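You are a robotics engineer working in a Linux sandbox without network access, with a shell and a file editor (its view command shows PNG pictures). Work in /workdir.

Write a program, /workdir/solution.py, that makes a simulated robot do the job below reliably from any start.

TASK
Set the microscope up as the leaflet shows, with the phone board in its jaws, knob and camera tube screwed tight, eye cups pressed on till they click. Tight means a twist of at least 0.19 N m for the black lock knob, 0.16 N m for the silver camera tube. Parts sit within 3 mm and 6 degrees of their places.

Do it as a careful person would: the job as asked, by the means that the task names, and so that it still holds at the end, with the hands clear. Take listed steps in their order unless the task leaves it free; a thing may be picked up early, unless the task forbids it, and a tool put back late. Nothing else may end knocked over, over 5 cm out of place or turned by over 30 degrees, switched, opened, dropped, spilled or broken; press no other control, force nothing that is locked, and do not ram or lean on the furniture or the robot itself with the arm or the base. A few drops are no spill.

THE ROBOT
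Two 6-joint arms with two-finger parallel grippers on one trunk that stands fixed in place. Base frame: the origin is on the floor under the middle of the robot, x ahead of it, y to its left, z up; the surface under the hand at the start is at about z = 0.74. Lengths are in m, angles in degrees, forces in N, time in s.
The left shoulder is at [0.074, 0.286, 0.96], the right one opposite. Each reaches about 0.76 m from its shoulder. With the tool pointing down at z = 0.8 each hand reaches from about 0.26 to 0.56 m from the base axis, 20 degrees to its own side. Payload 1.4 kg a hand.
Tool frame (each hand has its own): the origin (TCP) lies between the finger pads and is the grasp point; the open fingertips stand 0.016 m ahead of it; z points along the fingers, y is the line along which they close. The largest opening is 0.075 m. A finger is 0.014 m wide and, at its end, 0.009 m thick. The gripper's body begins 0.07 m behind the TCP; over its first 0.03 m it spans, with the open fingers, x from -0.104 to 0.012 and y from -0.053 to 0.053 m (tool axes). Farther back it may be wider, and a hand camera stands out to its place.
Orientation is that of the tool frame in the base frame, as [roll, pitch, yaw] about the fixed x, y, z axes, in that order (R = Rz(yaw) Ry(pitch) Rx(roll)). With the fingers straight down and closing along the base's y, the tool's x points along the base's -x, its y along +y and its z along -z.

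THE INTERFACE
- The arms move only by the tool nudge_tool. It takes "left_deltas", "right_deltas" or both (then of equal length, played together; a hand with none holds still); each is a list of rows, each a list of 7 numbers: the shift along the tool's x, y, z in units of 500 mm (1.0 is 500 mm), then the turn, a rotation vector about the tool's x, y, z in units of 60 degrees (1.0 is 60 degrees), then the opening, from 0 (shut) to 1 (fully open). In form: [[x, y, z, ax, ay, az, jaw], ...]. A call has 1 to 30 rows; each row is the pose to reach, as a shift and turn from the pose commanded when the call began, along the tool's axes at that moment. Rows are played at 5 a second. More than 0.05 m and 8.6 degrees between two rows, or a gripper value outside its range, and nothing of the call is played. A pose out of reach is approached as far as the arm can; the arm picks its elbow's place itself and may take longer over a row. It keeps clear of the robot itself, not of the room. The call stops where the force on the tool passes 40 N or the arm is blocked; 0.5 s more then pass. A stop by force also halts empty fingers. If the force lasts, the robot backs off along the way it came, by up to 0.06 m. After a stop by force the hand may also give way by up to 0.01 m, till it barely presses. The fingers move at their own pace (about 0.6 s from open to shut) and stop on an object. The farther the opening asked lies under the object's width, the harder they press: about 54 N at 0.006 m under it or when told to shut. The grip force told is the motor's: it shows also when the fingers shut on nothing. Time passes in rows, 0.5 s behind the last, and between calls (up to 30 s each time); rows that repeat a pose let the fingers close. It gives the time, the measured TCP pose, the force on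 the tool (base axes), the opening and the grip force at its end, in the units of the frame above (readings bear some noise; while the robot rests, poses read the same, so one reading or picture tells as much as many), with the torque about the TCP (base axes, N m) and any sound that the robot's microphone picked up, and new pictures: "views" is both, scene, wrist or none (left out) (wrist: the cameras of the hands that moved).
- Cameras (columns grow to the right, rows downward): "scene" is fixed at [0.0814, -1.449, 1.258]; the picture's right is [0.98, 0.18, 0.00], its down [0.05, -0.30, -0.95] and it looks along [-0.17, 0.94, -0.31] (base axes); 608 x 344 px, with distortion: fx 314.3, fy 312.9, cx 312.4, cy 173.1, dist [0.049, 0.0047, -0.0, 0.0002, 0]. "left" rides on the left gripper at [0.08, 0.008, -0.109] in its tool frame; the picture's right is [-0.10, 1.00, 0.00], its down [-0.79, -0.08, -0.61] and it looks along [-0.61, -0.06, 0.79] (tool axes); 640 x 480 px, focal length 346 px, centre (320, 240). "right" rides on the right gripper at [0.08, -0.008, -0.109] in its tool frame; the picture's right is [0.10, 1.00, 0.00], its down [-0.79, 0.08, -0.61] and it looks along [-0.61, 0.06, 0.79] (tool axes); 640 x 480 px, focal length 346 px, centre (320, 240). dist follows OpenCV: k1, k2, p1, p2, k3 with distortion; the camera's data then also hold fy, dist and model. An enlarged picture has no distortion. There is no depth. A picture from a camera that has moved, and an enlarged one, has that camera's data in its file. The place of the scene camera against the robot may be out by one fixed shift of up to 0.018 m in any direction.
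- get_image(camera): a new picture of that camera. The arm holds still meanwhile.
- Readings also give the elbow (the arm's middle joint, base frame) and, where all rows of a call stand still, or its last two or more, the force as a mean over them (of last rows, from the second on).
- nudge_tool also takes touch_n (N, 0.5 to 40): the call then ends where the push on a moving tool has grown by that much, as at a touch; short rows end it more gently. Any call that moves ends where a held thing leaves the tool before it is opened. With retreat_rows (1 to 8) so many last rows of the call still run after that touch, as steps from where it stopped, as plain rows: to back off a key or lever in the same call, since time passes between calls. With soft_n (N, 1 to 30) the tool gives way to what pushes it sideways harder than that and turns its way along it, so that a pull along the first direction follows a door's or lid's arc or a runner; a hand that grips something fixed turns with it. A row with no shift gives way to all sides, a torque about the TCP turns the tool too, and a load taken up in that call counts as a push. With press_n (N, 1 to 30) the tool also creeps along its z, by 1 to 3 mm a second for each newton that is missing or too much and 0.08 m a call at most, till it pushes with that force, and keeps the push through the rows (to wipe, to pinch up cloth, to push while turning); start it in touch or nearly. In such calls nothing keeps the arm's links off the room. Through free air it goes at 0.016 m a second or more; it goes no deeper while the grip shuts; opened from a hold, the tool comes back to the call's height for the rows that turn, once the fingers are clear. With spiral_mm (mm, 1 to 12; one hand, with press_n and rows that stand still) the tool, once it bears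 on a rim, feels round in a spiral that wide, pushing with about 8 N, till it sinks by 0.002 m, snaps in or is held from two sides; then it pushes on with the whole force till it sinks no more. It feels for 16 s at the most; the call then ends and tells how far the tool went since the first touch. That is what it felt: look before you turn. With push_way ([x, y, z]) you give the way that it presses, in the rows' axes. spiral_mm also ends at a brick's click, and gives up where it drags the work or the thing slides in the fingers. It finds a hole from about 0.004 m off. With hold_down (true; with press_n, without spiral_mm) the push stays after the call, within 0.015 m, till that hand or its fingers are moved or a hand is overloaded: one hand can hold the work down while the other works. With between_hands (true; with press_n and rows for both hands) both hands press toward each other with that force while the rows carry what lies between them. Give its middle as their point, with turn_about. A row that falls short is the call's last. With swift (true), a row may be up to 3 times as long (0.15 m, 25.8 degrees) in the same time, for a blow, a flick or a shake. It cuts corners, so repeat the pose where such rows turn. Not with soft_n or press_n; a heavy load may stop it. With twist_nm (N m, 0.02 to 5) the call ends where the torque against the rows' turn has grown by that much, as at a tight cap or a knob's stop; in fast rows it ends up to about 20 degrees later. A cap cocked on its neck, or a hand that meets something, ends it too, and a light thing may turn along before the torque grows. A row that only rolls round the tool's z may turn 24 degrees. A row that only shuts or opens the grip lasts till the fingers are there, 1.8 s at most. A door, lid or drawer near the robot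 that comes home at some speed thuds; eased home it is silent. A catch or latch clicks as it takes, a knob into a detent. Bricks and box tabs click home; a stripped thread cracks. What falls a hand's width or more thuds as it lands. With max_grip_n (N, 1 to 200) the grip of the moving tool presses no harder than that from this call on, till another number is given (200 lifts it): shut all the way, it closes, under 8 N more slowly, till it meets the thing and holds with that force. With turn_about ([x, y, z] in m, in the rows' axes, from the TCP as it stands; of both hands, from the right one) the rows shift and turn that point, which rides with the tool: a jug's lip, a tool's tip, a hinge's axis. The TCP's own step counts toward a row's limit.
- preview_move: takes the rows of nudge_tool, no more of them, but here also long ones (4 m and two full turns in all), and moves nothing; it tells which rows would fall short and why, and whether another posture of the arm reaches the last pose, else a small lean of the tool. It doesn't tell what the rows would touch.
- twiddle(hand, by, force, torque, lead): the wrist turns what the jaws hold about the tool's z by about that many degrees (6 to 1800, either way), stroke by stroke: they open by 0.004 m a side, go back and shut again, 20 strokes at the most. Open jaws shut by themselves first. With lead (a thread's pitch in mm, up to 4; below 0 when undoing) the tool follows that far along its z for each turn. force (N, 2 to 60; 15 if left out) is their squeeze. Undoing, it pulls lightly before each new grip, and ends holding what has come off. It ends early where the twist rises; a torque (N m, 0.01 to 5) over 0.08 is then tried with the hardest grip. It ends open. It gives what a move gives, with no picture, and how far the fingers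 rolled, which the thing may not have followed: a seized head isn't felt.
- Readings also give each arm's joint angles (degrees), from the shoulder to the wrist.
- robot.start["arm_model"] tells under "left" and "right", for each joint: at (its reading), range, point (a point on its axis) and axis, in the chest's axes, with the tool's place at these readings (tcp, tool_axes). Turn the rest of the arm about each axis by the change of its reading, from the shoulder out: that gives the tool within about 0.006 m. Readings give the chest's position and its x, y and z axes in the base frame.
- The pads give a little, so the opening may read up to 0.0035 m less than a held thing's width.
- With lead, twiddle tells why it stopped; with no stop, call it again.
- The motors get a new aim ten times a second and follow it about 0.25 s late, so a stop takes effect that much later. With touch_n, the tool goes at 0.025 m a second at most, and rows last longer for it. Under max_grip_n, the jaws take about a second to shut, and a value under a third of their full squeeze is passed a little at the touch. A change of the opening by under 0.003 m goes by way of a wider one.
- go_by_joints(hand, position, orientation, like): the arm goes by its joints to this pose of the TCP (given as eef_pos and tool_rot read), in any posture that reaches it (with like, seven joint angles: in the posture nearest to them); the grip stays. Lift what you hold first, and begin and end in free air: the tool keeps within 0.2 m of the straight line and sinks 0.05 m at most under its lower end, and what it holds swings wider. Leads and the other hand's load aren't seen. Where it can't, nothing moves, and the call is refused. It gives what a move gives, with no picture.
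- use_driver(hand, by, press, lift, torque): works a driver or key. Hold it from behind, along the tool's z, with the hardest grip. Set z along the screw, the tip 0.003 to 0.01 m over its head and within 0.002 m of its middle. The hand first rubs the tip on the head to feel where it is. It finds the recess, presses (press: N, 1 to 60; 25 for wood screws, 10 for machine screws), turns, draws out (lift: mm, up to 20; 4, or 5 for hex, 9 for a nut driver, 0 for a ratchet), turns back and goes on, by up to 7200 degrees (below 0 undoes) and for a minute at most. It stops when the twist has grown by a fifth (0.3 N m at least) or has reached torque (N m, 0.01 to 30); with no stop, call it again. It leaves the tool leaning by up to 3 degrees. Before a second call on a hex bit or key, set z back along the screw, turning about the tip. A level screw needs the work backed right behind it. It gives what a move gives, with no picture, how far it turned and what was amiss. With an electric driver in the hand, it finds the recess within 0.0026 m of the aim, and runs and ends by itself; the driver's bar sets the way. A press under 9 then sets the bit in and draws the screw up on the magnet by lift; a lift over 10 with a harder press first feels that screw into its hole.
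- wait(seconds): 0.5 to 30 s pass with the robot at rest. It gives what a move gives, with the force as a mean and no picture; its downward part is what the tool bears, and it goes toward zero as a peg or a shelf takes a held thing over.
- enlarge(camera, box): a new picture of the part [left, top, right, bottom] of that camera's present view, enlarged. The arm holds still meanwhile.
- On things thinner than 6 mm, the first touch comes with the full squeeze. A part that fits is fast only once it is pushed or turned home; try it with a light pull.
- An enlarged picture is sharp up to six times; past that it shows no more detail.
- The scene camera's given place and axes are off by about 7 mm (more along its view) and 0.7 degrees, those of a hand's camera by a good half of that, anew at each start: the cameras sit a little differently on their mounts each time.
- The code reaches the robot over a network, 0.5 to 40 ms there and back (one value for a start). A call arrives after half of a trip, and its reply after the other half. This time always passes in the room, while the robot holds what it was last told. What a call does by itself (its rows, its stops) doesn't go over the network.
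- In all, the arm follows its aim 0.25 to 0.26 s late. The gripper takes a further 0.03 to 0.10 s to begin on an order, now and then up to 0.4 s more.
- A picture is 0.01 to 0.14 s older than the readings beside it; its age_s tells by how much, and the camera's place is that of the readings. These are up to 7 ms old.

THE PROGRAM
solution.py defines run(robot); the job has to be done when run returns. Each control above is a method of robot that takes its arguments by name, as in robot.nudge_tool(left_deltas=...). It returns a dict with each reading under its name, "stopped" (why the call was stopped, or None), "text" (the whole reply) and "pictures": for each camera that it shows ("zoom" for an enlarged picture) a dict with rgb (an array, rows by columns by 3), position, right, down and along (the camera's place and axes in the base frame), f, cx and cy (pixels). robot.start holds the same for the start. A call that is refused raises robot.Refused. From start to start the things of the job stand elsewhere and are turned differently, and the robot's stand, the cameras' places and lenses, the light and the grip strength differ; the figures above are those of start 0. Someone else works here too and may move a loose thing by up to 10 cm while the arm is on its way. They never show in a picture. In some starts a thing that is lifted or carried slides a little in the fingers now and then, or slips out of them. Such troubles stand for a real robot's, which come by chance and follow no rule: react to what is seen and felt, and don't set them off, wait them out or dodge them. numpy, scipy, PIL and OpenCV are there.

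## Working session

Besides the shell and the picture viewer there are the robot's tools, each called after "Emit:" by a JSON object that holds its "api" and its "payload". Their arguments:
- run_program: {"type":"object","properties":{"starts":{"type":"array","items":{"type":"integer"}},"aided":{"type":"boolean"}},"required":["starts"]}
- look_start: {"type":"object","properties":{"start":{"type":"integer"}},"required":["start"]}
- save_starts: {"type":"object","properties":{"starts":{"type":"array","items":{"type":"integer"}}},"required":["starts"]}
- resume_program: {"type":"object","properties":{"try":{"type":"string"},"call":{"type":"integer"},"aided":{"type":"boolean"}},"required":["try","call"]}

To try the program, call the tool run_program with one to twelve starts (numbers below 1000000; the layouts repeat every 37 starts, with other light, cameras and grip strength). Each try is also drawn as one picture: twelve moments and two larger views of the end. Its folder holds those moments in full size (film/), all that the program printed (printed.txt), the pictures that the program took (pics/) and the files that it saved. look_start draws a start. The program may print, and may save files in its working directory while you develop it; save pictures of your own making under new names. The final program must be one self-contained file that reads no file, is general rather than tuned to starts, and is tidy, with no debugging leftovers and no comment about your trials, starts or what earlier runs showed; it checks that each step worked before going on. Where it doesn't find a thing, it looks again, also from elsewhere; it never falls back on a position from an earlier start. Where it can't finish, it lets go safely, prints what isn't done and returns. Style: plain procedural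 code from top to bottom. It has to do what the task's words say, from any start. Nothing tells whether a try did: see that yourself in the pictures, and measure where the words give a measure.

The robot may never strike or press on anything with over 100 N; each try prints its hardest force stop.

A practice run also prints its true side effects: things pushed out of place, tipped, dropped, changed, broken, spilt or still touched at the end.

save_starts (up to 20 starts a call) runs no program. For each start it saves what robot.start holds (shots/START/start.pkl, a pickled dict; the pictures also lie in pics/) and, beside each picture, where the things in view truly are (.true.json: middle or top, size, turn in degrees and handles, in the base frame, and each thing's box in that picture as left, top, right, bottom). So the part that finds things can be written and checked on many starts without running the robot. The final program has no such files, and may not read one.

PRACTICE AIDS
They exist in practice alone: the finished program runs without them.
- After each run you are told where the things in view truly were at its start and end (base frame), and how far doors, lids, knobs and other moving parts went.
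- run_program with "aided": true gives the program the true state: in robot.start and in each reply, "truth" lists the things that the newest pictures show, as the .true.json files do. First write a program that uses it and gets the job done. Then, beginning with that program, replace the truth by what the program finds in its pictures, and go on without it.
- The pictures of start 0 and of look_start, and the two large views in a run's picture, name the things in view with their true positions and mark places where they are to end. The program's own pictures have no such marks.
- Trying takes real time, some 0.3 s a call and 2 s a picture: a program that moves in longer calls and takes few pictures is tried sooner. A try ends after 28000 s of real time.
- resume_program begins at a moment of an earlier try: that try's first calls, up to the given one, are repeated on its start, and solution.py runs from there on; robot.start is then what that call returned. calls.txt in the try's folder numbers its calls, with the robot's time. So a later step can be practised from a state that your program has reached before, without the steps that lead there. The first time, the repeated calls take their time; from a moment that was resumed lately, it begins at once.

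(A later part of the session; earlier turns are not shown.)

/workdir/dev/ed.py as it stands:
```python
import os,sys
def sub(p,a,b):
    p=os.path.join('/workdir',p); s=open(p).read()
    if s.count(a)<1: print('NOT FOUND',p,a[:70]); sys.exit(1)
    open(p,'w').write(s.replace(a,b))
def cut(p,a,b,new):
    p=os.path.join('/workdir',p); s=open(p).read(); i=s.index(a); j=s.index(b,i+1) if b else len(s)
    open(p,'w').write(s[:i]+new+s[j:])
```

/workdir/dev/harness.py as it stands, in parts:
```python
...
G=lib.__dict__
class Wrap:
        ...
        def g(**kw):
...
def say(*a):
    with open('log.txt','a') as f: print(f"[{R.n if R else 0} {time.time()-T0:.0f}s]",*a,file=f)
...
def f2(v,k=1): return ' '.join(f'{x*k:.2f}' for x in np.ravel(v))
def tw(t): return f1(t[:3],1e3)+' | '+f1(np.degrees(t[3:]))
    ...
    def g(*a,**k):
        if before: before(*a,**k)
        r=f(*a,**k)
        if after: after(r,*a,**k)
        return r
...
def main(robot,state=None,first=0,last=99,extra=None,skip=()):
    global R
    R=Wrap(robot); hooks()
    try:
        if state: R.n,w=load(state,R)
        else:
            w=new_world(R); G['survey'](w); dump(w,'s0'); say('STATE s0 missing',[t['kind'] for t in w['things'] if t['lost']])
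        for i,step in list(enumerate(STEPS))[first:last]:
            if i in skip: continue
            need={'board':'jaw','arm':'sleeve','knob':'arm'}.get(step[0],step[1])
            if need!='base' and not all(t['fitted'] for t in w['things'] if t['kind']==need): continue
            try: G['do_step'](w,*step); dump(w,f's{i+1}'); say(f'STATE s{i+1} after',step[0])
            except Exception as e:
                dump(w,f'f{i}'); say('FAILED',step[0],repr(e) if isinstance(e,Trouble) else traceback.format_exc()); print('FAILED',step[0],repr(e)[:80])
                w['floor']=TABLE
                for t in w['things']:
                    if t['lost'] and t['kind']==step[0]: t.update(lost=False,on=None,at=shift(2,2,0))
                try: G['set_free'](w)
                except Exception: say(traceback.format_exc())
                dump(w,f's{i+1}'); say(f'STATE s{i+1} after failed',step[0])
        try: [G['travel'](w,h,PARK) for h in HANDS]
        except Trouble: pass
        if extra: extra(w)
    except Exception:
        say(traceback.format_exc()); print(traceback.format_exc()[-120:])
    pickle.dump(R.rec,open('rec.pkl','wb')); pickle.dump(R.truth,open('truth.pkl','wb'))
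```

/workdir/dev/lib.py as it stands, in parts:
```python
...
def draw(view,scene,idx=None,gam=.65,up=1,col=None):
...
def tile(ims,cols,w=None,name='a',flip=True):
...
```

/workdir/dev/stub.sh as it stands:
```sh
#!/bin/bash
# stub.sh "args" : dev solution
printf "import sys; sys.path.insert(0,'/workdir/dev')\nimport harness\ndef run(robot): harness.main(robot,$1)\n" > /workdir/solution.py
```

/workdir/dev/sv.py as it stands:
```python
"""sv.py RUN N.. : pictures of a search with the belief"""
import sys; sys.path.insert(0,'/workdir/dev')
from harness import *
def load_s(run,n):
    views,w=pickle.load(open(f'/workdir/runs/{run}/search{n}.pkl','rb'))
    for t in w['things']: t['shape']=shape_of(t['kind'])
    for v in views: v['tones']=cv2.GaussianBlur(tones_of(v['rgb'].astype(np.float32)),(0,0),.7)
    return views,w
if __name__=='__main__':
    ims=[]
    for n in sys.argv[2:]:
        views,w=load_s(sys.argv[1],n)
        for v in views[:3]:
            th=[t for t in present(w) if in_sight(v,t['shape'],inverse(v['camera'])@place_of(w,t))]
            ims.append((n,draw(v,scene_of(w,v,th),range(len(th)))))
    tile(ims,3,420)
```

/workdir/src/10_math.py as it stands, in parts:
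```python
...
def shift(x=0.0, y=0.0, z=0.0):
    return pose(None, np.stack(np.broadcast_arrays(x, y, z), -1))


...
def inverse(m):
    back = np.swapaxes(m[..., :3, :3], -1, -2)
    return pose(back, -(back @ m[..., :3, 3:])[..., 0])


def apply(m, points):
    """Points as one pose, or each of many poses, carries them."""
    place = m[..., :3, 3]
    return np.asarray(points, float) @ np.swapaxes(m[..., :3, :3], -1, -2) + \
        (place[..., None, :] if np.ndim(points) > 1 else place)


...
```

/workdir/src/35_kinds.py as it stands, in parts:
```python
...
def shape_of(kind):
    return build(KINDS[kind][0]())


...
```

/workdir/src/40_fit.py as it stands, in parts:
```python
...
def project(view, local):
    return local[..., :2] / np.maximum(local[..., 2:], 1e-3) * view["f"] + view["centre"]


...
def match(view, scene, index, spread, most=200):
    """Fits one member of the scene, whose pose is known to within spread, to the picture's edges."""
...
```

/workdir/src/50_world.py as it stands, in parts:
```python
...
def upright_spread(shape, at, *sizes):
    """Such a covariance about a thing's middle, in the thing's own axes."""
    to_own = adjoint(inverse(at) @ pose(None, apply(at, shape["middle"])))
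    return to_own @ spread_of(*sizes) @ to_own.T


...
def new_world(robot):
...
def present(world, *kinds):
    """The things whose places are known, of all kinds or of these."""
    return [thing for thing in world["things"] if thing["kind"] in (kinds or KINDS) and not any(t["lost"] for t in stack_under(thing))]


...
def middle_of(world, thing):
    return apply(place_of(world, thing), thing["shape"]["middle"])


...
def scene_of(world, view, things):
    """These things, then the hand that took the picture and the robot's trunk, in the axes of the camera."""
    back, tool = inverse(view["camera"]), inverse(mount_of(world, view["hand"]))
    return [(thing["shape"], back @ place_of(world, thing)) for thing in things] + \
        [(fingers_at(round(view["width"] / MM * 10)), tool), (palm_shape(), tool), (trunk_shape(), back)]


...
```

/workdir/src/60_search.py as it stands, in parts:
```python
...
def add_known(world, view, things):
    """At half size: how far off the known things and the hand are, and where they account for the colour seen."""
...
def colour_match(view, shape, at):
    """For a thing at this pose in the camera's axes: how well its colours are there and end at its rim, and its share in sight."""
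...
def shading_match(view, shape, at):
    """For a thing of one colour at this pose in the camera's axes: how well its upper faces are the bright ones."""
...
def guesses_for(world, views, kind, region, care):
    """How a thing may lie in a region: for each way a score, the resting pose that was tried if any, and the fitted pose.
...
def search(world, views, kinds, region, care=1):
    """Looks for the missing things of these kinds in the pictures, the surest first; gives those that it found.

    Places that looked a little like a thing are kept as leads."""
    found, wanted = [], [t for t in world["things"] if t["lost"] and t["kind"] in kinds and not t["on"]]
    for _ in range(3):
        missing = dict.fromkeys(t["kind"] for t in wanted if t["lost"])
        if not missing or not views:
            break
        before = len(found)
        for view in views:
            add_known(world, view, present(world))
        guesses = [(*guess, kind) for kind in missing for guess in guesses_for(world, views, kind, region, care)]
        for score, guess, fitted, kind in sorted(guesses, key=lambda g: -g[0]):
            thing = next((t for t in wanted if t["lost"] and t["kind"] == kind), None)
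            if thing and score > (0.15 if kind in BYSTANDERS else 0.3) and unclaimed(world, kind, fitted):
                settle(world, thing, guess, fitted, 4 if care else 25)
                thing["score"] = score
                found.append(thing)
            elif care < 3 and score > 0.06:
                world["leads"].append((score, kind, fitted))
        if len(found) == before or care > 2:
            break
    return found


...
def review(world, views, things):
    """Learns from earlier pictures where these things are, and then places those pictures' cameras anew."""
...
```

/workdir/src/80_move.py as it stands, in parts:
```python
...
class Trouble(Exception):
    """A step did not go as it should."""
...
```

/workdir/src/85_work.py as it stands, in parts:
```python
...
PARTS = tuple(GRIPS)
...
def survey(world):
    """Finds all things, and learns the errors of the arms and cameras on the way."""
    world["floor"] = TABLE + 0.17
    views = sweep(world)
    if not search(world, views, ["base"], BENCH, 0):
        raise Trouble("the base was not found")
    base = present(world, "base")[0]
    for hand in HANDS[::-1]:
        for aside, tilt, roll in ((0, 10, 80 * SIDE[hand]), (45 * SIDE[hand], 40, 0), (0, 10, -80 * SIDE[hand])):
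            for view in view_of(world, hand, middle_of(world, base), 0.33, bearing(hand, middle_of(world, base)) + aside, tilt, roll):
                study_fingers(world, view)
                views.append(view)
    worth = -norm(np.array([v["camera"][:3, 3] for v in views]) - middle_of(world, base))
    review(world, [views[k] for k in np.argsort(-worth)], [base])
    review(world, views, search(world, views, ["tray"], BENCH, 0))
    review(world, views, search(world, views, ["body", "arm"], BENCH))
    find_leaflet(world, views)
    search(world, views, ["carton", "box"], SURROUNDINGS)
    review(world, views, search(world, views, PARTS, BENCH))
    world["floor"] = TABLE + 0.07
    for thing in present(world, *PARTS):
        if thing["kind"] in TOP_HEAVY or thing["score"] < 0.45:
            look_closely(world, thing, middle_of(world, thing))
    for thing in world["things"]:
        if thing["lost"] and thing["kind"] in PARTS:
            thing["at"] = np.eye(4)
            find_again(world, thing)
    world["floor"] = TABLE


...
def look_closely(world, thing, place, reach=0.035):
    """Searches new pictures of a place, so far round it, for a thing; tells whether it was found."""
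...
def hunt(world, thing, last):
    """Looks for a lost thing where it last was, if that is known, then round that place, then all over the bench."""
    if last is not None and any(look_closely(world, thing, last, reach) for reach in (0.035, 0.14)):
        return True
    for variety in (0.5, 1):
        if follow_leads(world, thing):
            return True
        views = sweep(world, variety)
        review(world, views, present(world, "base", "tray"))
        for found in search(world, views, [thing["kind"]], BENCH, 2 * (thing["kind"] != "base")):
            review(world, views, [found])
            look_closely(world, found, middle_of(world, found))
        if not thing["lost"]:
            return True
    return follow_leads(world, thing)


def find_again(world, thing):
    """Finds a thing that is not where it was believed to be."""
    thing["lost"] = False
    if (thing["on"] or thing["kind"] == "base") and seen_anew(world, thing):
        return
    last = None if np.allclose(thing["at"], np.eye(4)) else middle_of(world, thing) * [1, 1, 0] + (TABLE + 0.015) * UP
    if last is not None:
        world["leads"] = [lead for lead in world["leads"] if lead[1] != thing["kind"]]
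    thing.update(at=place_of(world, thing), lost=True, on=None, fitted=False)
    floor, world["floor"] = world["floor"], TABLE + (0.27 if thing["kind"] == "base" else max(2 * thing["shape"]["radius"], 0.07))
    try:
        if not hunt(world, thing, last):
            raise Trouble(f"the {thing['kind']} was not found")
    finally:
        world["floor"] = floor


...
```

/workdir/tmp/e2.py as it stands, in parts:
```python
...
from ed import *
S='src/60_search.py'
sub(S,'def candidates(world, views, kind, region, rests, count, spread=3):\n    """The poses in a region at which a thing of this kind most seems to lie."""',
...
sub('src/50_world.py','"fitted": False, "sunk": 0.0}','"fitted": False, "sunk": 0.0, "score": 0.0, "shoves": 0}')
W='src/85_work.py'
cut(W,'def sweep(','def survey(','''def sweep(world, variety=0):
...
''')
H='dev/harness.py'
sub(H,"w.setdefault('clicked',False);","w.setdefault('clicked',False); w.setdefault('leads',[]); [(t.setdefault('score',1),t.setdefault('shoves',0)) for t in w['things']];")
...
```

```bash
cd /workdir && cat > tmp/t39.py <<'E'
import sys; sys.path.insert(0,'/workdir/dev')
from sv import *
ims=[]
for n,k,p in ((59,'jaw',(.5716,.0688)),(76,'lamp',(.452,.3385)),(82,'eyepiece',(.2425,.103)),(94,'jaw',(.503,.184))):
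    views,w=load_s('041_start19',n); review(w,views,present(w,'tray','base'))
    for v in views: add_known(w,v,present(w))
    r=guesses_for(w,views,k,np.array(p)[:,None]+[-.035,.035],3); s,g,f=max(r,key=lambda g:g[0]); sh=shape_of(k)
    for v in views:
        sc=[(sh,inverse(v['camera'])@f)]+scene_of(w,v,present(w)); fit=match(v,sc,0,upright_spread(sh,f,1.5,1.5,1,1),80)
        print(k,f2([fit['fit'],fit['surprise'],*colour_match(v,sh,fit['at']),shading_match(v,sh,fit['at'])]),tw(fit['moved']))
        sc[0]=(sh,fit['at']); l=apply(fit['at'],sh['middle']); c=project(v,l); R_=int(v['f']*.045/l[2])
        ims.append(cv2.getRectSubPix(draw(v,sc,[0],up=2),(4*R_*4//3,4*R_),tuple(map(float,2*c))))
tile(ims,6,210)
E
python tmp/t39.py
```

```text
jaw 0.68 1.27 0.99 1.00 0.65 0.6 -1.8 -0.1 | -0.1 -0.1 0.2
jaw 0.77 0.66 0.99 1.00 0.70 0.2 -0.9 0.0 | -0.3 0.2 -0.1
jaw 0.65 1.95 0.99 1.00 0.90 -0.7 2.7 0.5 | 0.6 0.2 -0.2
lamp 0.54 1.20 0.95 0.99 0.89 -0.0 1.6 0.5 | 0.0 0.4 0.2
lamp 0.58 0.73 0.98 0.99 1.00 -0.6 -0.9 -0.2 | -0.1 -0.0 -0.2
lamp 0.55 0.98 0.97 0.99 1.00 1.1 -1.1 0.1 | -0.5 -0.5 -0.1
eyepiece 0.41 0.94 0.59 1.00 0.40 0.8 -1.1 0.3 | -0.4 -0.2 0.1
eyepiece 0.48 0.51 0.72 1.00 0.71 0.3 0.4 0.0 | -0.2 0.1 0.1
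eyepiece 0.61 0.65 0.96 1.00 0.64 -0.0 -0.4 -0.4 | 0.4 0.0 -0.0
jaw 0.61 1.11 0.99 1.00 0.40 -1.1 0.1 -0.0 | 0.1 0.9 -0.2
jaw 0.58 1.67 0.99 1.00 0.40 -0.8 0.1 0.6 | -0.1 1.6 0.1
jaw 0.69 1.19 0.98 1.00 0.99 0.8 -0.9 0.5 | -0.7 0.4 -0.2
```

View /workdir/tmp/a.png

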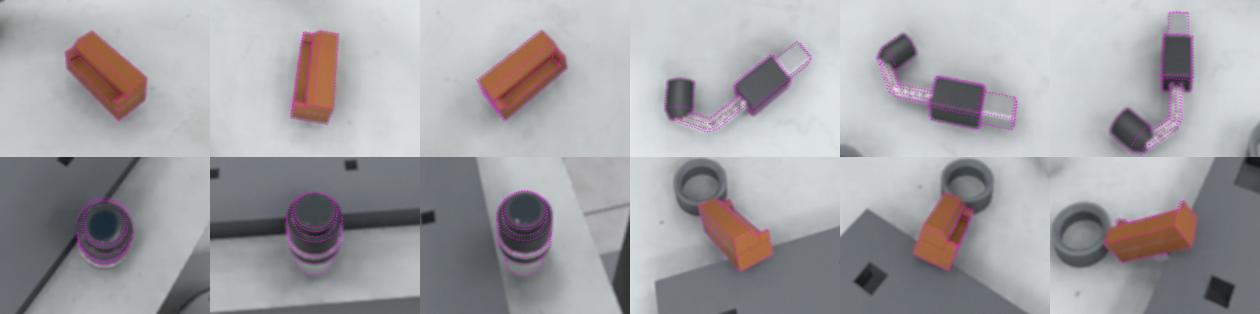

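```bash
cd /workdir && cat > tmp/e3.py <<'E'
import sys; sys.path.insert(0,'/workdir/dev')
from ed import *
W='src/85_work.py'; S='src/60_search.py'
sub(W,'''            look_closely(world, found, middle_of(world, found))''','''            if variety < 1:
                look_closely(world, found, middle_of(world, found))''')
sub(S,'''            elif care < 3 and score > 0.06:''','''            if care < 3 and score > 0.06:''')
sub(S,'score > (0.15 if kind in BYSTANDERS else 0.3)','score > (0.15 if kind in BYSTANDERS else 0.3 if care < 3 else 0.25)')
sub(W,'''        if thing["lost"] and thing["kind"] in PARTS:
            thing["at"] = np.eye(4)
            find_again(world, thing)
''','''        if thing["lost"] and thing["kind"] in PARTS and not hunt(world, thing, None):
            raise Trouble(f"the {thing['kind']} was not found")
''')
sub(W,'''    last = None if np.allclose(thing["at"], np.eye(4)) else middle_of(world, thing) * [1, 1, 0] + (TABLE + 0.015) * UP
    if last is not None:
        world["leads"] = [lead for lead in world["leads"] if lead[1] != thing["kind"]]
''','''    last, world["leads"] = middle_of(world, thing) * [1, 1, 0] + (TABLE + 0.015) * UP, []
''')
sub(W,'''    world["floor"] = TABLE + 0.07
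    for thing in present''','''    world["floor"] = TABLE + max([0.07] + [2 * t["shape"]["radius"] for t in world["things"] if t["lost"] and t["kind"] in PARTS])
    for thing in present''')
sub('dev/harness.py',"""            w=new_world(R); G['survey'](w); dump""","""            w=new_world(R)
            try: G['survey'](w)
            except Trouble as e: say('FAILED survey',e); print('FAILED survey',e); w['floor']=TABLE; [t.update(lost=False,at=shift(2,2,0)) for t in w['things'] if t['lost'] and t['kind'] in PARTS]
            dump""")
E
python tmp/e3.py; dev/stub.sh "first=0"
```

```text
(no output)
```

Emit:
{"api": "run_program", "payload": {"starts": [0,1,3,4,5,6,7,8,9,10,16,19], "aided": true}}

```text
start 0: the program ran to its end; ended at 1704 s after 661 calls; force stops 0; side effects: none; picture: runs/042_start0/film.png
truly, at the start (base frame, m): microscope base middle [0.422, -0.122, 0.773], turned -92.0 degrees; white stage plate middle [0.222, -0.313, 0.745], turned -73.0 degrees; spot lamp middle [0.511, 0.251, 0.749], turned -88.0 degrees; brown board jaw middle [0.248, -0.186, 0.753], turned 45.0 degrees; spot lamp middle [0.33, 0.323, 0.749], turned 129.0 degrees; green phone board middle [0.334, -0.42, 0.754], turned -118.0 degrees; square column middle [0.181, 0.217, 0.817], turned -151.0 degrees; black spacer sleeve middle [0.46, -0.279, 0.764], turned -47.0 degrees; blue focus arm middle [0.487, -0.45, 0.765], turned -154.0 degrees; binocular body middle [0.359, -0.29, 0.802], turned -90.0 degrees; eyepiece middle [0.498, 0.338, 0.766], turned -73.0 degrees; eyepiece middle [0.283, -0.017, 0.766], turned -175.0 degrees; red eyepiece camera middle [0.527, 0.024, 0.768], turned 121.0 degrees; black lock knob middle [0.225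, -0.098, 0.749], turned 159.0 degrees; rubber eye cup middle [0.608, 0.078, 0.747], turned 1.0 degrees; rubber eye cup middle [0.556, 0.092, 0.747], turned 7.0 degrees
truly, at the end (base frame, m): microscope base middle [0.422, -0.122, 0.773], turned -92.0 degrees; white stage plate middle [0.198, -0.398, 0.745], turned -78.0 degrees; brown board jaw middle [0.28, 0.381, 0.753], turned -1.0 degrees; spot lamp middle [0.439, -0.195, 0.801], turned -92.0 degrees; brown board jaw middle [0.248, -0.186, 0.753], turned 45.0 degrees; spot lamp middle [0.444, -0.051, 0.801], turned -92.0 degrees; green phone board middle [0.334, -0.42, 0.754], turned -118.0 degrees; square column middle [0.181, 0.217, 0.817], turned -151.0 degrees; black spacer sleeve middle [0.46, -0.279, 0.764], turned -47.0 degrees; blue focus arm middle [0.487, -0.45, 0.765], turned -154.0 degrees; binocular body middle [0.359, -0.29, 0.802], turned -90.0 degrees; eyepiece middle [0.498, 0.338, 0.766], turned -73.0 degrees; eyepiece middle [0.283, -0.017, 0.766], turned -175.0 degrees; red eyepiece camera middle [0.527, 0.024, 0.768], turned 121.0 degrees; black lock knob middle [0.225, -0.098, 0.749], turned 159.0 degrees; rubber eye cup middle [0.608, 0.078, 0.747], turned 1.0 degrees
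FAILED plate Trouble('no way was found to bring the plate to its place')
FAILED column Trouble('the fingers did not get round the column')

start 1: the program ran to its end; ended at 1482 s after 516 calls; force stops 0; side effects: pp label tipped; ms lamp2 on the floor; pp label was pushed out of place; picture: runs/042_start1/film.png
truly, at the start (base frame, m): microscope base middle [0.484, -0.18, 0.773], turned -89.0 degrees; white stage plate middle [0.353, -0.365, 0.745], turned -102.0 degrees; brown board jaw middle [0.411, -0.035, 0.753], turned 11.0 degrees; spot lamp middle [0.703, 0.11, 0.749], turned -47.0 degrees; brown board jaw middle [0.496, 0.28, 0.753], turned -38.0 degrees; spot lamp middle [0.581, 0.09, 0.759], turned -88.0 degrees; green phone board middle [0.338, -0.482, 0.754], turned -85.0 degrees; square column middle [0.376, 0.349, 0.817], turned -122.0 degrees; black spacer sleeve middle [0.478, -0.503, 0.764], turned -52.0 degrees; blue focus arm middle [0.625, -0.518, 0.765], turned -66.0 degrees; binocular body middle [0.494, -0.364, 0.802], turned -72.0 degrees; eyepiece middle [0.391, 0.244, 0.766], turned 176.0 degrees; eyepiece middle [0.639, -0.114, 0.766], turned 116.0 degrees; red eyepiece camera middle [0.599, 0.18, 0.768], turned -11.0 degrees; black lock knob middle [0.619, -0.396, 0.749], turned -90.0 degrees; rubber eye cup middle [0.67, 0.373, 0.747], turned 56.0 degrees
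truly, at the end (base frame, m): microscope base middle [0.484, -0.18, 0.773], turned -89.0 degrees; white stage plate middle [0.451, -0.181, 0.765], turned 91.0 degrees; brown board jaw middle [0.451, -0.22, 0.775], turned -90.0 degrees; spot lamp middle [0.703, 0.11, 0.749], turned -47.0 degrees; brown board jaw middle [0.45, -0.142, 0.775], turned 90.0 degrees; spot lamp middle [0.17, 0.453, 0.022], turned 93.0 degrees; green phone board middle [0.45, -0.181, 0.781], turned -89.0 degrees; square column middle [0.35, -0.315, 0.817], turned 94.0 degrees; black spacer sleeve middle [0.478, -0.503, 0.764], turned -52.0 degrees; blue focus arm middle [0.625, -0.518, 0.765], turned -66.0 degrees; binocular body middle [0.494, -0.364, 0.802], turned -72.0 degrees; eyepiece middle [0.391, 0.244, 0.766], turned 176.0 degrees; eyepiece middle [0.431, 0.07, 0.787], turned -175.0 degrees; red eyepiece camera middle [0.599, 0.18, 0.768], turned -11.0 degrees; black lock knob middle [0.619, -0.396, 0.749], turned -90.0 degrees; silver camera tube middle [0.709, 0.25, 0.757], turned -21.0 degrees
FAILED lamp Trouble('the lamp was not found')
FAILED column Trouble('the base is not where it was')

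start 3: the program ran to its end; ended at 3984 s after 1740 calls; force stops 0; side effects: none; picture: runs/042_start3/film.png
truly, at the start (base frame, m): microscope base middle [0.403, -0.05, 0.773], turned -90.0 degrees; white stage plate middle [0.338, -0.223, 0.745], turned -8.0 degrees; brown board jaw middle [0.42, 0.073, 0.753], turned -84.0 degrees; spot lamp middle [0.351, 0.477, 0.749], turned 63.0 degrees; brown board jaw middle [0.552, 0.072, 0.75], turned -175.0 degrees; spot lamp middle [0.287, 0.268, 0.749], turned -122.0 degrees; green phone board middle [0.287, -0.312, 0.754], turned -94.0 degrees; square column middle [0.563, 0.428, 0.817], turned 155.0 degrees; black spacer sleeve middle [0.559, -0.206, 0.764], turned -141.0 degrees; blue focus arm middle [0.483, -0.363, 0.765], turned 45.0 degrees; binocular body middle [0.582, -0.102, 0.802], turned 5.0 degrees; eyepiece middle [0.291, 0.354, 0.766], turned 41.0 degrees; eyepiece middle [0.443, 0.367, 0.766], turned 89.0 degrees; red eyepiece camera middle [0.658, 0.313, 0.768], turned -2.0 degrees; black lock knob middle [0.477, -0.216, 0.749], turned 133.0 degrees; rubber eye cup middle [0.597, 0.22, 0.747], turned 149.0 degrees
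truly, at the end (base frame, m): microscope base middle [0.404, -0.05, 0.773], turned -90.0 degrees; white stage plate middle [0.37, -0.05, 0.765], turned 90.0 degrees; brown board jaw middle [0.37, -0.089, 0.774], turned -91.0 degrees; spot lamp middle [0.423, 0.022, 0.801], turned -90.0 degrees; brown board jaw middle [0.37, -0.011, 0.774], turned 90.0 degrees; spot lamp middle [0.423, -0.122, 0.801], turned -90.0 degrees; green phone board middle [0.37, -0.05, 0.781], turned -90.0 degrees; black spacer sleeve middle [0.475, -0.05, 0.83], turned -90.0 degrees; blue focus arm middle [0.414, -0.05, 0.878], turned -90.0 degrees; binocular body middle [0.369, -0.05, 0.89], turned -90.0 degrees; eyepiece middle [0.326, -0.02, 0.949], turned -113.0 degrees; eyepiece middle [0.326, -0.08, 0.949], turned -136.0 degrees; red eyepiece camera middle [0.388, -0.05, 0.959], turned -56.0 degrees; black lock knob middle [0.474, -0.05, 0.914], turned -166.0 degrees; rubber eye cup middle [0.314, -0.08, 0.973], turned 105.0 degrees; rubber eye cup middle [0.314, -0.02, 0.973], turned -31.0 degrees

start 4: the program ran to its end; ended at 1171 s after 336 calls; force stops 0; side effects: ms insert was pushed out of place; picture: runs/042_start4/film.png
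truly, at the start (base frame, m): microscope base middle [0.334, -0.116, 0.773], turned 91.0 degrees; white stage plate middle [0.271, -0.326, 0.745], turned -93.0 degrees; spot lamp middle [0.5, 0.026, 0.749], turned -62.0 degrees; brown board jaw middle [0.516, 0.132, 0.753], turned 19.0 degrees; spot lamp middle [0.579, -0.042, 0.749], turned 23.0 degrees; green phone board middle [0.321, -0.472, 0.754], turned -116.0 degrees; square column middle [0.63, 0.179, 0.817], turned 116.0 degrees; black spacer sleeve middle [0.584, -0.232, 0.764], turned 118.0 degrees; blue focus arm middle [0.544, -0.469, 0.765], turned -73.0 degrees; binocular body middle [0.446, -0.301, 0.802], turned -90.0 degrees; eyepiece middle [0.295, 0.341, 0.766], turned -150.0 degrees; eyepiece middle [0.378, 0.309, 0.766], turned 15.0 degrees; red eyepiece camera middle [0.508, -0.096, 0.768], turned -167.0 degrees; black lock knob middle [0.356, -0.39, 0.749], turned -17.0 degrees; rubber eye cup middle [0.281, 0.4, 0.747], turned 10.0 degrees; silver camera tube middle [0.442, 0.407, 0.757], turned -134.0 degrees
truly, at the end (base frame, m): microscope base middle [0.313, -0.171, 0.773], turned 111.0 degrees; white stage plate middle [0.344, -0.159, 0.765], turned 111.0 degrees; spot lamp middle [0.321, -0.245, 0.801], turned 111.0 degrees; brown board jaw middle [0.358, -0.195, 0.775], turned -69.0 degrees; spot lamp middle [0.485, 0.248, 0.749], turned 89.0 degrees; green phone board middle [0.321, -0.472, 0.754], turned -116.0 degrees; square column middle [0.63, 0.179, 0.817], turned 116.0 degrees; black spacer sleeve middle [0.584, -0.232, 0.764], turned 118.0 degrees; blue focus arm middle [0.544, -0.469, 0.765], turned -73.0 degrees; binocular body middle [0.446, -0.301, 0.802],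 turned -90.0 degrees; eyepiece middle [0.295, 0.341, 0.766], turned -150.0 degrees; eyepiece middle [0.378, 0.309, 0.766], turned 15.0 degrees; red eyepiece camera middle [0.508, -0.096, 0.768], turned -167.0 degrees; black lock knob middle [0.356, -0.39, 0.749], turned -17.0 degrees; rubber eye cup middle [0.526, 0.334, 0.747], turned 174.0 degrees; silver camera tube middle [0.442, 0.407, 0.757], turned -134.0 degrees
FAILED jaw Trouble('the jaw is not where it was')
FAILED lamp Trouble('the base was not found')
FAILED column IndexError('list index out of range')

start 5: the program ran to its end; ended at 1308 s after 439 calls; force stops 0; side effects: ms column is still touched; picture: runs/042_start5/film.png
truly, at the start (base frame, m): microscope base middle [0.409, -0.129, 0.773], turned 178.0 degrees; white stage plate middle [0.315, -0.322, 0.745], turned -84.0 degrees; brown board jaw middle [0.341, 0.375, 0.753], turned -12.0 degrees; spot lamp middle [0.617, 0.206, 0.749], turned -136.0 degrees; brown board jaw middle [0.561, 0.122, 0.75], turned -117.0 degrees; spot lamp middle [0.558, 0.051, 0.749], turned 72.0 degrees; green phone board middle [0.283, -0.471, 0.754], turned -89.0 degrees; square column middle [0.418, 0.379, 0.817], turned -64.0 degrees; black spacer sleeve middle [0.475, -0.439, 0.764], turned -13.0 degrees; blue focus arm middle [0.68, -0.495, 0.765], turned 80.0 degrees; binocular body middle [0.459, -0.336, 0.802], turned -95.0 degrees; eyepiece middle [0.42, 0.2, 0.771], turned -90.0 degrees; eyepiece middle [0.579, -0.085, 0.766], turned 5.0 degrees; red eyepiece camera middle [0.589, -0.016, 0.768], turned 165.0 degrees; black lock knob middle [0.573, -0.251, 0.749], turned 98.0 degrees; silver camera tube middle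 [0.368, 0.276, 0.757], turned 149.0 degrees
truly, at the end (base frame, m): microscope base middle [0.409, -0.129, 0.773], turned 178.0 degrees; white stage plate middle [0.41, -0.096, 0.765], turned -2.0 degrees; spot lamp middle [0.336, -0.146, 0.801], turned 178.0 degrees; brown board jaw middle [0.559, 0.255, 0.75], turned -102.0 degrees; spot lamp middle [0.48, -0.151, 0.801], turned 178.0 degrees; green phone board middle [0.283, -0.471, 0.754], turned -89.0 degrees; square column middle [0.211, 0.564, 0.974], turned -25.0 degrees; black spacer sleeve middle [0.475, -0.439, 0.764], turned -13.0 degrees; blue focus arm middle [0.68, -0.495, 0.765], turned 80.0 degrees; binocular body middle [0.459, -0.336, 0.802], turned -95.0 degrees; eyepiece middle [0.417, 0.2, 0.771], turned -91.0 degrees; eyepiece middle [0.579, -0.085, 0.766], turned 5.0 degrees; red eyepiece camera middle [0.589, -0.016, 0.768], turned 165.0 degrees; black lock knob middle [0.573, -0.251, 0.749], turned 98.0 degrees; silver camera tube middle [0.368, 0.276, 0.757], turned 149.0 degrees; board stand middle [0.283, -0.471, 0.746], turned -89.0 degrees
FAILED jaw Trouble('no way was found to bring the jaw to its place')
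FAILED column Trouble('the base is not where it was')

start 6: the program did not end by itself; ended at 254 s after 82 calls; force stops 0; side effects: none; picture: runs/042_start6/film.png
truly, at the start (base frame, m): microscope base middle [0.271, -0.123, 0.773], turned -93.0 degrees; white stage plate middle [0.215, -0.298, 0.745], turned -94.0 degrees; spot lamp middle [0.391, 0.021, 0.749], turned -66.0 degrees; spot lamp middle [0.495, -0.114, 0.749], turned 64.0 degrees; green phone board middle [0.296, -0.378, 0.754], turned -96.0 degrees; square column middle [0.214, 0.353, 0.817], turned -25.0 degrees; black spacer sleeve middle [0.572, -0.45, 0.764], turned 86.0 degrees; blue focus arm middle [0.36, -0.499, 0.765], turned -81.0 degrees; binocular body middle [0.407, -0.362, 0.802], turned -63.0 degrees; eyepiece middle [0.233, 0.015, 0.766], turned -110.0 degrees; eyepiece middle [0.513, 0.381, 0.766], turned -47.0 degrees; red eyepiece camera middle [0.517, 0.272, 0.768], turned 66.0 degrees; black lock knob middle [0.549, -0.357, 0.749], turned -89.0 degrees; rubber eye cup middle [0.508, 0.163, 0.747], turned -153.0 degrees; rubber eye cup middle [0.315, 0.397, 0.747], turned 133.0 degrees; silver camera tube middle [0.404, 0.37, 0.757], turned 132.0 degrees
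truly, at the end (base frame, m): microscope base middle [0.271, -0.123, 0.773], turned -93.0 degrees; white stage plate middle [0.215, -0.298, 0.745], turned -94.0 degrees; spot lamp middle [0.391, 0.021, 0.749], turned -66.0 degrees; spot lamp middle [0.495, -0.114, 0.749], turned 64.0 degrees; green phone board middle [0.296, -0.378, 0.754], turned -96.0 degrees; square column middle [0.214, 0.353, 0.817], turned -25.0 degrees; black spacer sleeve middle [0.572, -0.45, 0.764], turned 86.0 degrees; blue focus arm middle [0.36, -0.499, 0.765], turned -81.0 degrees; binocular body middle [0.407, -0.362, 0.802], turned -63.0 degrees; eyepiece middle [0.233, 0.015, 0.766], turned -110.0 degrees; eyepiece middle [0.513, 0.381, 0.766], turned -47.0 degrees; red eyepiece camera middle [0.517, 0.272, 0.768], turned 66.0 degrees; black lock knob middle [0.549, -0.357, 0.749], turned -89.0 degrees; rubber eye cup middle [0.508, 0.163, 0.747], turned -153.0 degrees; rubber eye cup middle [0.315, 0.397, 0.747], turned 133.0 degrees; silver camera tube middle [0.404, 0.37, 0.757], turned 132.0 degrees

start 7: the program ran to its end; ended at 1710 s after 603 calls; force stops 0; side effects: ms lamp1 on the floor; picture: runs/042_start7/film.png
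truly, at the start (base frame, m): microscope base middle [0.454, -0.15, 0.773], turned -90.0 degrees; white stage plate middle [0.397, -0.328, 0.745], turned -70.0 degrees; brown board jaw middle [0.364, 0.261, 0.753], turned 15.0 degrees; spot lamp middle [0.433, 0.277, 0.749], turned 110.0 degrees; brown board jaw middle [0.538, 0.34, 0.753], turned -162.0 degrees; spot lamp middle [0.369, -0.022, 0.749], turned -10.0 degrees; green phone board middle [0.412, -0.485, 0.754], turned -68.0 degrees; square column middle [0.623, 0.055, 0.817], turned 134.0 degrees; blue focus arm middle [0.555, -0.512, 0.765], turned 49.0 degrees; binocular body middle [0.529, -0.35, 0.802], turned -166.0 degrees; eyepiece middle [0.335, 0.099, 0.766], turned 137.0 degrees; eyepiece middle [0.471, 0.339, 0.766], turned 30.0 degrees; red eyepiece camera middle [0.63, 0.216, 0.768], turned 45.0 degrees; black lock knob middle [0.423, -0.582, 0.749], turned 108.0 degrees; rubber eye cup middle [0.388, 0.395, 0.747], turned -91.0 degrees; silver camera tube middle [0.655, 0.125, 0.757], turned 28.0 degrees
truly, at the end (base frame, m): microscope base middle [0.454, -0.15, 0.773], turned -90.0 degrees; white stage plate middle [0.42, -0.15, 0.765], turned 90.0 degrees; brown board jaw middle [0.42, -0.189, 0.775], turned -90.0 degrees; spot lamp middle [0.601, 0.235, 0.009], turned 70.0 degrees; brown board jaw middle [0.42, -0.111, 0.775], turned 90.0 degrees; spot lamp middle [0.473, -0.078, 0.801], turned -90.0 degrees; green phone board middle [0.42, -0.149, 0.781], turned -90.0 degrees; square column middle [0.482, -0.378, 0.752], turned 68.0 degrees; black spacer sleeve middle [0.314, -0.573, 0.764], turned 88.0 degrees; blue focus arm middle [0.555, -0.514, 0.765], turned 50.0 degrees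; binocular body middle [0.53, -0.348, 0.802], turned -166.0 degrees; eyepiece middle [0.324, 0.036, 0.766], turned 138.0 degrees; eyepiece middle [0.471, 0.339, 0.766], turned 30.0 degrees; red eyepiece camera middle [0.63, 0.216, 0.768], turned 45.0 degrees; black lock knob middle [0.423, -0.582, 0.749], turned 108.0 degrees; silver camera tube middle [0.655, 0.125, 0.757], turned 28.0 degrees
truly, parts that move: red mailer right inner wall turns from 90 (shut) to 0 (open) degrees: 0 at the start, 0 to 0 on the way, 0 at the end; red mailer right front ear turns from 90 (shut) to 0 (open) degrees: -0 at the start, -0 to -0 on the way, -0 at the end; red mailer right wall top turns from 90 (shut) to 0 (open) degrees: 0 at the start, 0 to 0 on the way, 0 at the end
FAILED lamp Trouble('the lamp was not found')
FAILED column Trouble('the fingers did not close on the column as they should')

start 8: the program ran to its end; ended at 2011 s after 739 calls; force stops 0; side effects: none; picture: runs/042_start8/film.png
truly, at the start (base frame, m): microscope base middle [0.352, -0.013, 0.773], turned -93.0 degrees; white stage plate middle [0.25, -0.196, 0.745], turned -89.0 degrees; brown board jaw middle [0.302, 0.402, 0.753], turned -112.0 degrees; brown board jaw middle [0.37, 0.469, 0.753], turned 130.0 degrees; spot lamp middle [0.269, 0.133, 0.749], turned 115.0 degrees; green phone board middle [0.254, -0.359, 0.754], turned -106.0 degrees; square column middle [0.509, 0.034, 0.817], turned 93.0 degrees; black spacer sleeve middle [0.597, -0.013, 0.764], turned 175.0 degrees; blue focus arm middle [0.427, -0.4, 0.765], turned -86.0 degrees; binocular body middle [0.377, -0.23, 0.802], turned 7.0 degrees; eyepiece middle [0.579, 0.364, 0.766], turned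 141.0 degrees; eyepiece middle [0.496, 0.156, 0.766], turned -32.0 degrees; red eyepiece camera middle [0.401, 0.136, 0.768], turned 7.0 degrees; black lock knob middle [0.467, -0.249, 0.749], turned -99.0 degrees; rubber eye cup middle [0.465, 0.43, 0.747], turned 149.0 degrees; silver camera tube middle [0.549, 0.267, 0.757], turned 96.0 degrees
truly, at the end (base frame, m): microscope base middle [0.352, -0.013, 0.773], turned -93.0 degrees; white stage plate middle [0.319, -0.011, 0.765], turned -93.0 degrees; brown board jaw middle [0.317, -0.05, 0.774], turned -94.0 degrees; spot lamp middle [0.376, 0.058, 0.801], turned -93.0 degrees; brown board jaw middle [0.322, 0.028, 0.774], turned 87.0 degrees; spot lamp middle [0.367, -0.086, 0.801], turned -93.0 degrees; black spacer sleeve middle [0.424, -0.017, 0.83], turned 86.0 degrees; blue focus arm middle [0.363, -0.013, 0.878], turned -93.0 degrees; binocular body middle [0.316, -0.01, 0.89], turned -94.0 degrees; eyepiece middle [0.275, 0.023, 0.949], turned 40.0 degrees; eyepiece middle [0.271, -0.037, 0.949], turned -99.0 degrees; red eyepiece camera middle [0.336, -0.012, 0.959], turned 123.0 degrees; black lock knob middle [0.422, -0.017, 0.914], turned -29.0 degrees; rubber eye cup middle [0.259, -0.036, 0.973], turned -94.0 degrees; rubber eye cup middle [0.263, 0.024, 0.973], turned 88.0 degrees; silver camera tube middle [0.336, -0.012, 0.936], turned 51.0 degrees
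truly, parts that move: red mailer right inner wall turns from 90 (shut) to 0 (open) degrees: 0 at the start, 0 to 0 on the way, 0 at the end

start 9: the program ran to its end; ended at 1235 s after 437 calls; force stops 0; side effects: ms column is still touched; picture: runs/042_start9/film.png
truly, at the start (base frame, m): microscope base middle [0.4, -0.174, 0.773], turned -96.0 degrees; white stage plate middle [0.327, -0.375, 0.745], turned -86.0 degrees; brown board jaw middle [0.607, 0.04, 0.753], turned 134.0 degrees; spot lamp middle [0.552, 0.33, 0.749], turned 87.0 degrees; brown board jaw middle [0.611, -0.125, 0.753], turned 146.0 degrees; spot lamp middle [0.581, -0.075, 0.749], turned -32.0 degrees; green phone board middle [0.316, -0.515, 0.754], turned -80.0 degrees; square column middle [0.314, 0.326, 0.817], turned -128.0 degrees; black spacer sleeve middle [0.639, -0.431, 0.764], turned -89.0 degrees; blue focus arm middle [0.491, -0.525, 0.765], turned -68.0 degrees; binocular body middle [0.491, -0.346, 0.802], turned -86.0 degrees; eyepiece middle [0.416, 0.324, 0.766], turned 89.0 degrees; eyepiece middle [0.286, 0.264, 0.766], turned -115.0 degrees; red eyepiece camera middle [0.663, 0.213, 0.768], turned 16.0 degrees; black lock knob middle [0.561, -0.232, 0.749], turned -67.0 degrees; rubber eye cup middle [0.579, 0.162, 0.747], turned -67.0 degrees
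truly, at the end (base frame, m): microscope base middle [0.4, -0.174, 0.773], turned -96.0 degrees; white stage plate middle [0.367, -0.17, 0.765], turned 84.0 degrees; brown board jaw middle [0.37, -0.132, 0.775], turned 85.0 degrees; spot lamp middle [0.413, -0.248, 0.801], turned -95.0 degrees; brown board jaw middle [0.362, -0.21, 0.775], turned -95.0 degrees; square column middle [0.179, 0.562, 0.985], turned -26.0 degrees; black spacer sleeve middle [0.639, -0.431, 0.764], turned -89.0 degrees; blue focus arm middle [0.491, -0.525, 0.765], turned -68.0 degrees; binocular body middle [0.491, -0.346, 0.802], turned -86.0 degrees; eyepiece middle [0.416, 0.324, 0.766], turned 89.0 degrees; eyepiece middle [0.286, 0.264, 0.766], turned -115.0 degrees; red eyepiece camera middle [0.663, 0.213, 0.768], turned 16.0 degrees; black lock knob middle [0.561, -0.232, 0.749], turned -67.0 degrees; rubber eye cup middle [0.579, 0.162, 0.747], turned -67.0 degrees; rubber eye cup middle [0.467, 0.361, 0.747], turned 173.0 degrees; silver camera tube middle [0.416, 0.415, 0.757], turned 9.0 degrees
FAILED column Trouble('the base is not where it was')

start 10: the program ran to its end; ended at 2301 s after 837 calls; force stops 0; side effects: none; picture: runs/042_start10/film.png
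truly, at the start (base frame, m): microscope base middle [0.346, -0.11, 0.773], turned -87.0 degrees; white stage plate middle [0.257, -0.305, 0.745], turned -112.0 degrees; brown board jaw middle [0.465, 0.358, 0.75], turned -144.0 degrees; brown board jaw middle [0.265, 0.026, 0.75], turned -121.0 degrees; spot lamp middle [0.534, -0.048, 0.749], turned -144.0 degrees; green phone board middle [0.258, -0.481, 0.754], turned -85.0 degrees; square column middle [0.53, 0.293, 0.817], turned 40.0 degrees; black spacer sleeve middle [0.499, -0.146, 0.764], turned -70.0 degrees; blue focus arm middle [0.413, -0.465, 0.765], turned -88.0 degrees; binocular body middle [0.391, -0.334, 0.802], turned 114.0 degrees; eyepiece middle [0.537, 0.187, 0.766], turned -14.0 degrees; eyepiece middle [0.371, 0.028, 0.766], turned 98.0 degrees; red eyepiece camera middle [0.529, 0.073, 0.768], turned -154.0 degrees; black lock knob middle [0.601, -0.462, 0.749], turned -44.0 degrees; rubber eye cup middle [0.428, 0.353, 0.747], turned -118.0 degrees; rubber eye cup middle [0.317, 0.416, 0.747], turned -62.0 degrees
truly, at the end (base frame, m): microscope base middle [0.346, -0.11, 0.773], turned -87.0 degrees; white stage plate middle [0.313, -0.112, 0.765], turned -86.0 degrees; brown board jaw middle [0.31, -0.073, 0.775], turned 95.0 degrees; spot lamp middle [0.522, 0.416, 0.749], turned -89.0 degrees; green phone board middle [0.258, -0.481, 0.754], turned -85.0 degrees; square column middle [0.53, 0.293, 0.817], turned 40.0 degrees; black spacer sleeve middle [0.499, -0.146, 0.764], turned -70.0 degrees; blue focus arm middle [0.413, -0.465, 0.765], turned -88.0 degrees; binocular body middle [0.391, -0.334, 0.802], turned 114.0 degrees; eyepiece middle [0.537, 0.187, 0.766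], turned -14.0 degrees; eyepiece middle [0.371, 0.028, 0.766], turned 98.0 degrees; red eyepiece camera middle [0.529, 0.073, 0.768], turned -154.0 degrees; black lock knob middle [0.601, -0.462, 0.749], turned -44.0 degrees; rubber eye cup middle [0.428, 0.353, 0.747], turned -118.0 degrees; silver camera tube middle [0.298, 0.345, 0.757], turned -64.0 degrees; board stand middle [0.258, -0.481, 0.746], turned -85.0 degrees
FAILED jaw Trouble('no way was found to bring the jaw to its place')
FAILED lamp Trouble('the base is not where it was')
FAILED column IndexError('list index out of range')

start 16: the program ran to its end; ended at 2650 s after 1003 calls; force stops 0; side effects: none; picture: runs/042_start16/film.png
truly, at the start (base frame, m): microscope base middle [0.398, -0.129, 0.773], turned 82.0 degrees; white stage plate middle [0.247, -0.326, 0.745], turned -45.0 degrees; brown board jaw middle [0.377, 0.43, 0.753], turned 166.0 degrees; spot lamp middle [0.422, 0.409, 0.749], turned 93.0 degrees; brown board jaw middle [0.311, 0.199, 0.765], turned 21.0 degrees; green phone board middle [0.228, -0.531, 0.754], turned -73.0 degrees; square column middle [0.474, 0.098, 0.817], turned 63.0 degrees; black spacer sleeve middle [0.487, -0.375, 0.764], turned 83.0 degrees; blue focus arm middle [0.609, -0.48, 0.765], turned 83.0 degrees; binocular body middle [0.384, -0.397, 0.802], turned 4.0 degrees; eyepiece middle [0.529, 0.084, 0.766], turned 66.0 degrees; eyepiece middle [0.385, -0.306, 0.766], turned -162.0 degrees; black lock knob middle [0.448, -0.289, 0.749], turned 73.0 degrees; rubber eye cup middle [0.49, 0.153, 0.747], turned 78.0 degrees; rubber eye cup middle [0.349, 0.324, 0.747], turned -2.0 degrees; silver camera tube middle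 [0.29, 0.332, 0.757], turned -115.0 degrees
truly, at the end (base frame, m): microscope base middle [0.398, -0.129, 0.773], turned 82.0 degrees; white stage plate middle [0.431, -0.134, 0.765], turned 82.0 degrees; brown board jaw middle [0.425, -0.173, 0.774], turned -98.0 degrees; brown board jaw middle [0.437, -0.095, 0.774], turned 82.0 degrees; green phone board middle [0.431, -0.134, 0.781], turned 82.0 degrees; black spacer sleeve middle [0.328, -0.119, 0.83], turned 82.0 degrees; blue focus arm middle [0.388, -0.127, 0.878], turned 82.0 degrees; binocular body middle [0.433, -0.135, 0.89], turned 81.0 degrees; eyepiece middle [0.48, -0.112, 0.949], turned -3.0 degrees; eyepiece middle [0.47, -0.171, 0.949], turned 154.0 degrees; red eyepiece camera middle [0.413, -0.131, 0.959], turned -2.0 degrees; rubber eye cup middle [0.482, -0.173, 0.973], turned -4.0 degrees; rubber eye cup middle [0.492, -0.114, 0.973], turned 40.0 degrees; silver camera tube middle [0.413, -0.131, 0.936], turned -122.0 degrees; return label middle [0.371, 0.535, 0.815], turned -90.0 degrees; board stand middle [0.228, -0.531, 0.746], turned -73.0 degrees
truly, parts that move: red mailer right inner wall turns from 90 (shut) to 0 (open) degrees: 0 at the start, 0 to 0 on the way, 0 at the end
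FAILED lamp Trouble('no way was found to bring the lamp to its place')

start 19: the program ran to its end; ended at 1151 s after 406 calls; force stops 0; side effects: none; picture: runs/042_start19/film.png
truly, at the start (base frame, m): microscope base middle [0.373, -0.164, 0.773], turned -179.0 degrees; white stage plate middle [0.26, -0.342, 0.745], turned -89.0 degrees; brown board jaw middle [0.498, 0.184, 0.758], turned 103.0 degrees; spot lamp middle [0.449, 0.335, 0.749], turned -111.0 degrees; brown board jaw middle [0.566, 0.067, 0.753], turned -42.0 degrees; spot lamp middle [0.563, -0.048, 0.749], turned 21.0 degrees; green phone board middle [0.286, -0.474, 0.754], turned -75.0 degrees; square column middle [0.597, 0.159, 0.817], turned -134.0 degrees; black spacer sleeve middle [0.551, -0.306, 0.764], turned 125.0 degrees; blue focus arm middle [0.42, -0.51, 0.765], turned -149.0 degrees; binocular body middle [0.447, -0.353, 0.802], turned -82.0 degrees; eyepiece middle [0.238, 0.103, 0.766], turned -42.0 degrees; eyepiece middle [0.51, -0.147, 0.766], turned 87.0 degrees; red eyepiece camera middle [0.289, 0.399, 0.768], turned -150.0 degrees; black lock knob middle [0.626, -0.524, 0.749], turned -95.0 degrees; rubber eye cup middle [0.539, 0.195, 0.747], turned -164.0 degrees
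truly, at the end (base frame, m): microscope base middle [0.373, -0.164, 0.773], turned -179.0 degrees; white stage plate middle [0.373, -0.131, 0.765], turned 1.0 degrees; brown board jaw middle [0.334, -0.131, 0.775], turned -179.0 degrees; spot lamp middle [0.301, -0.185, 0.801], turned -179.0 degrees; brown board jaw middle [0.412, -0.131, 0.775], turned 1.0 degrees; spot lamp middle [0.446, -0.182, 0.801], turned -179.0 degrees; green phone board middle [0.373, -0.131, 0.781], turned -180.0 degrees; square column middle [0.413, 0.118, 0.838], turned -90.0 degrees; black spacer sleeve middle [0.551, -0.306, 0.764], turned 125.0 degrees; blue focus arm middle [0.42, -0.51, 0.765], turned -149.0 degrees; binocular body middle [0.447, -0.353, 0.802], turned -82.0 degrees; eyepiece middle [0.238, 0.103, 0.766], turned -42.0 degrees; eyepiece middle [0.51, -0.147, 0.766], turned 87.0 degrees; black lock knob middle [0.626, -0.524, 0.749], turned -95.0 degrees; rubber eye cup middle [0.543, 0.195, 0.747], turned -163.0 degrees; rubber eye cup middle [0.372, 0.331, 0.747], turned -10.0 degrees
FAILED column Trouble('the base is not where it was')
```

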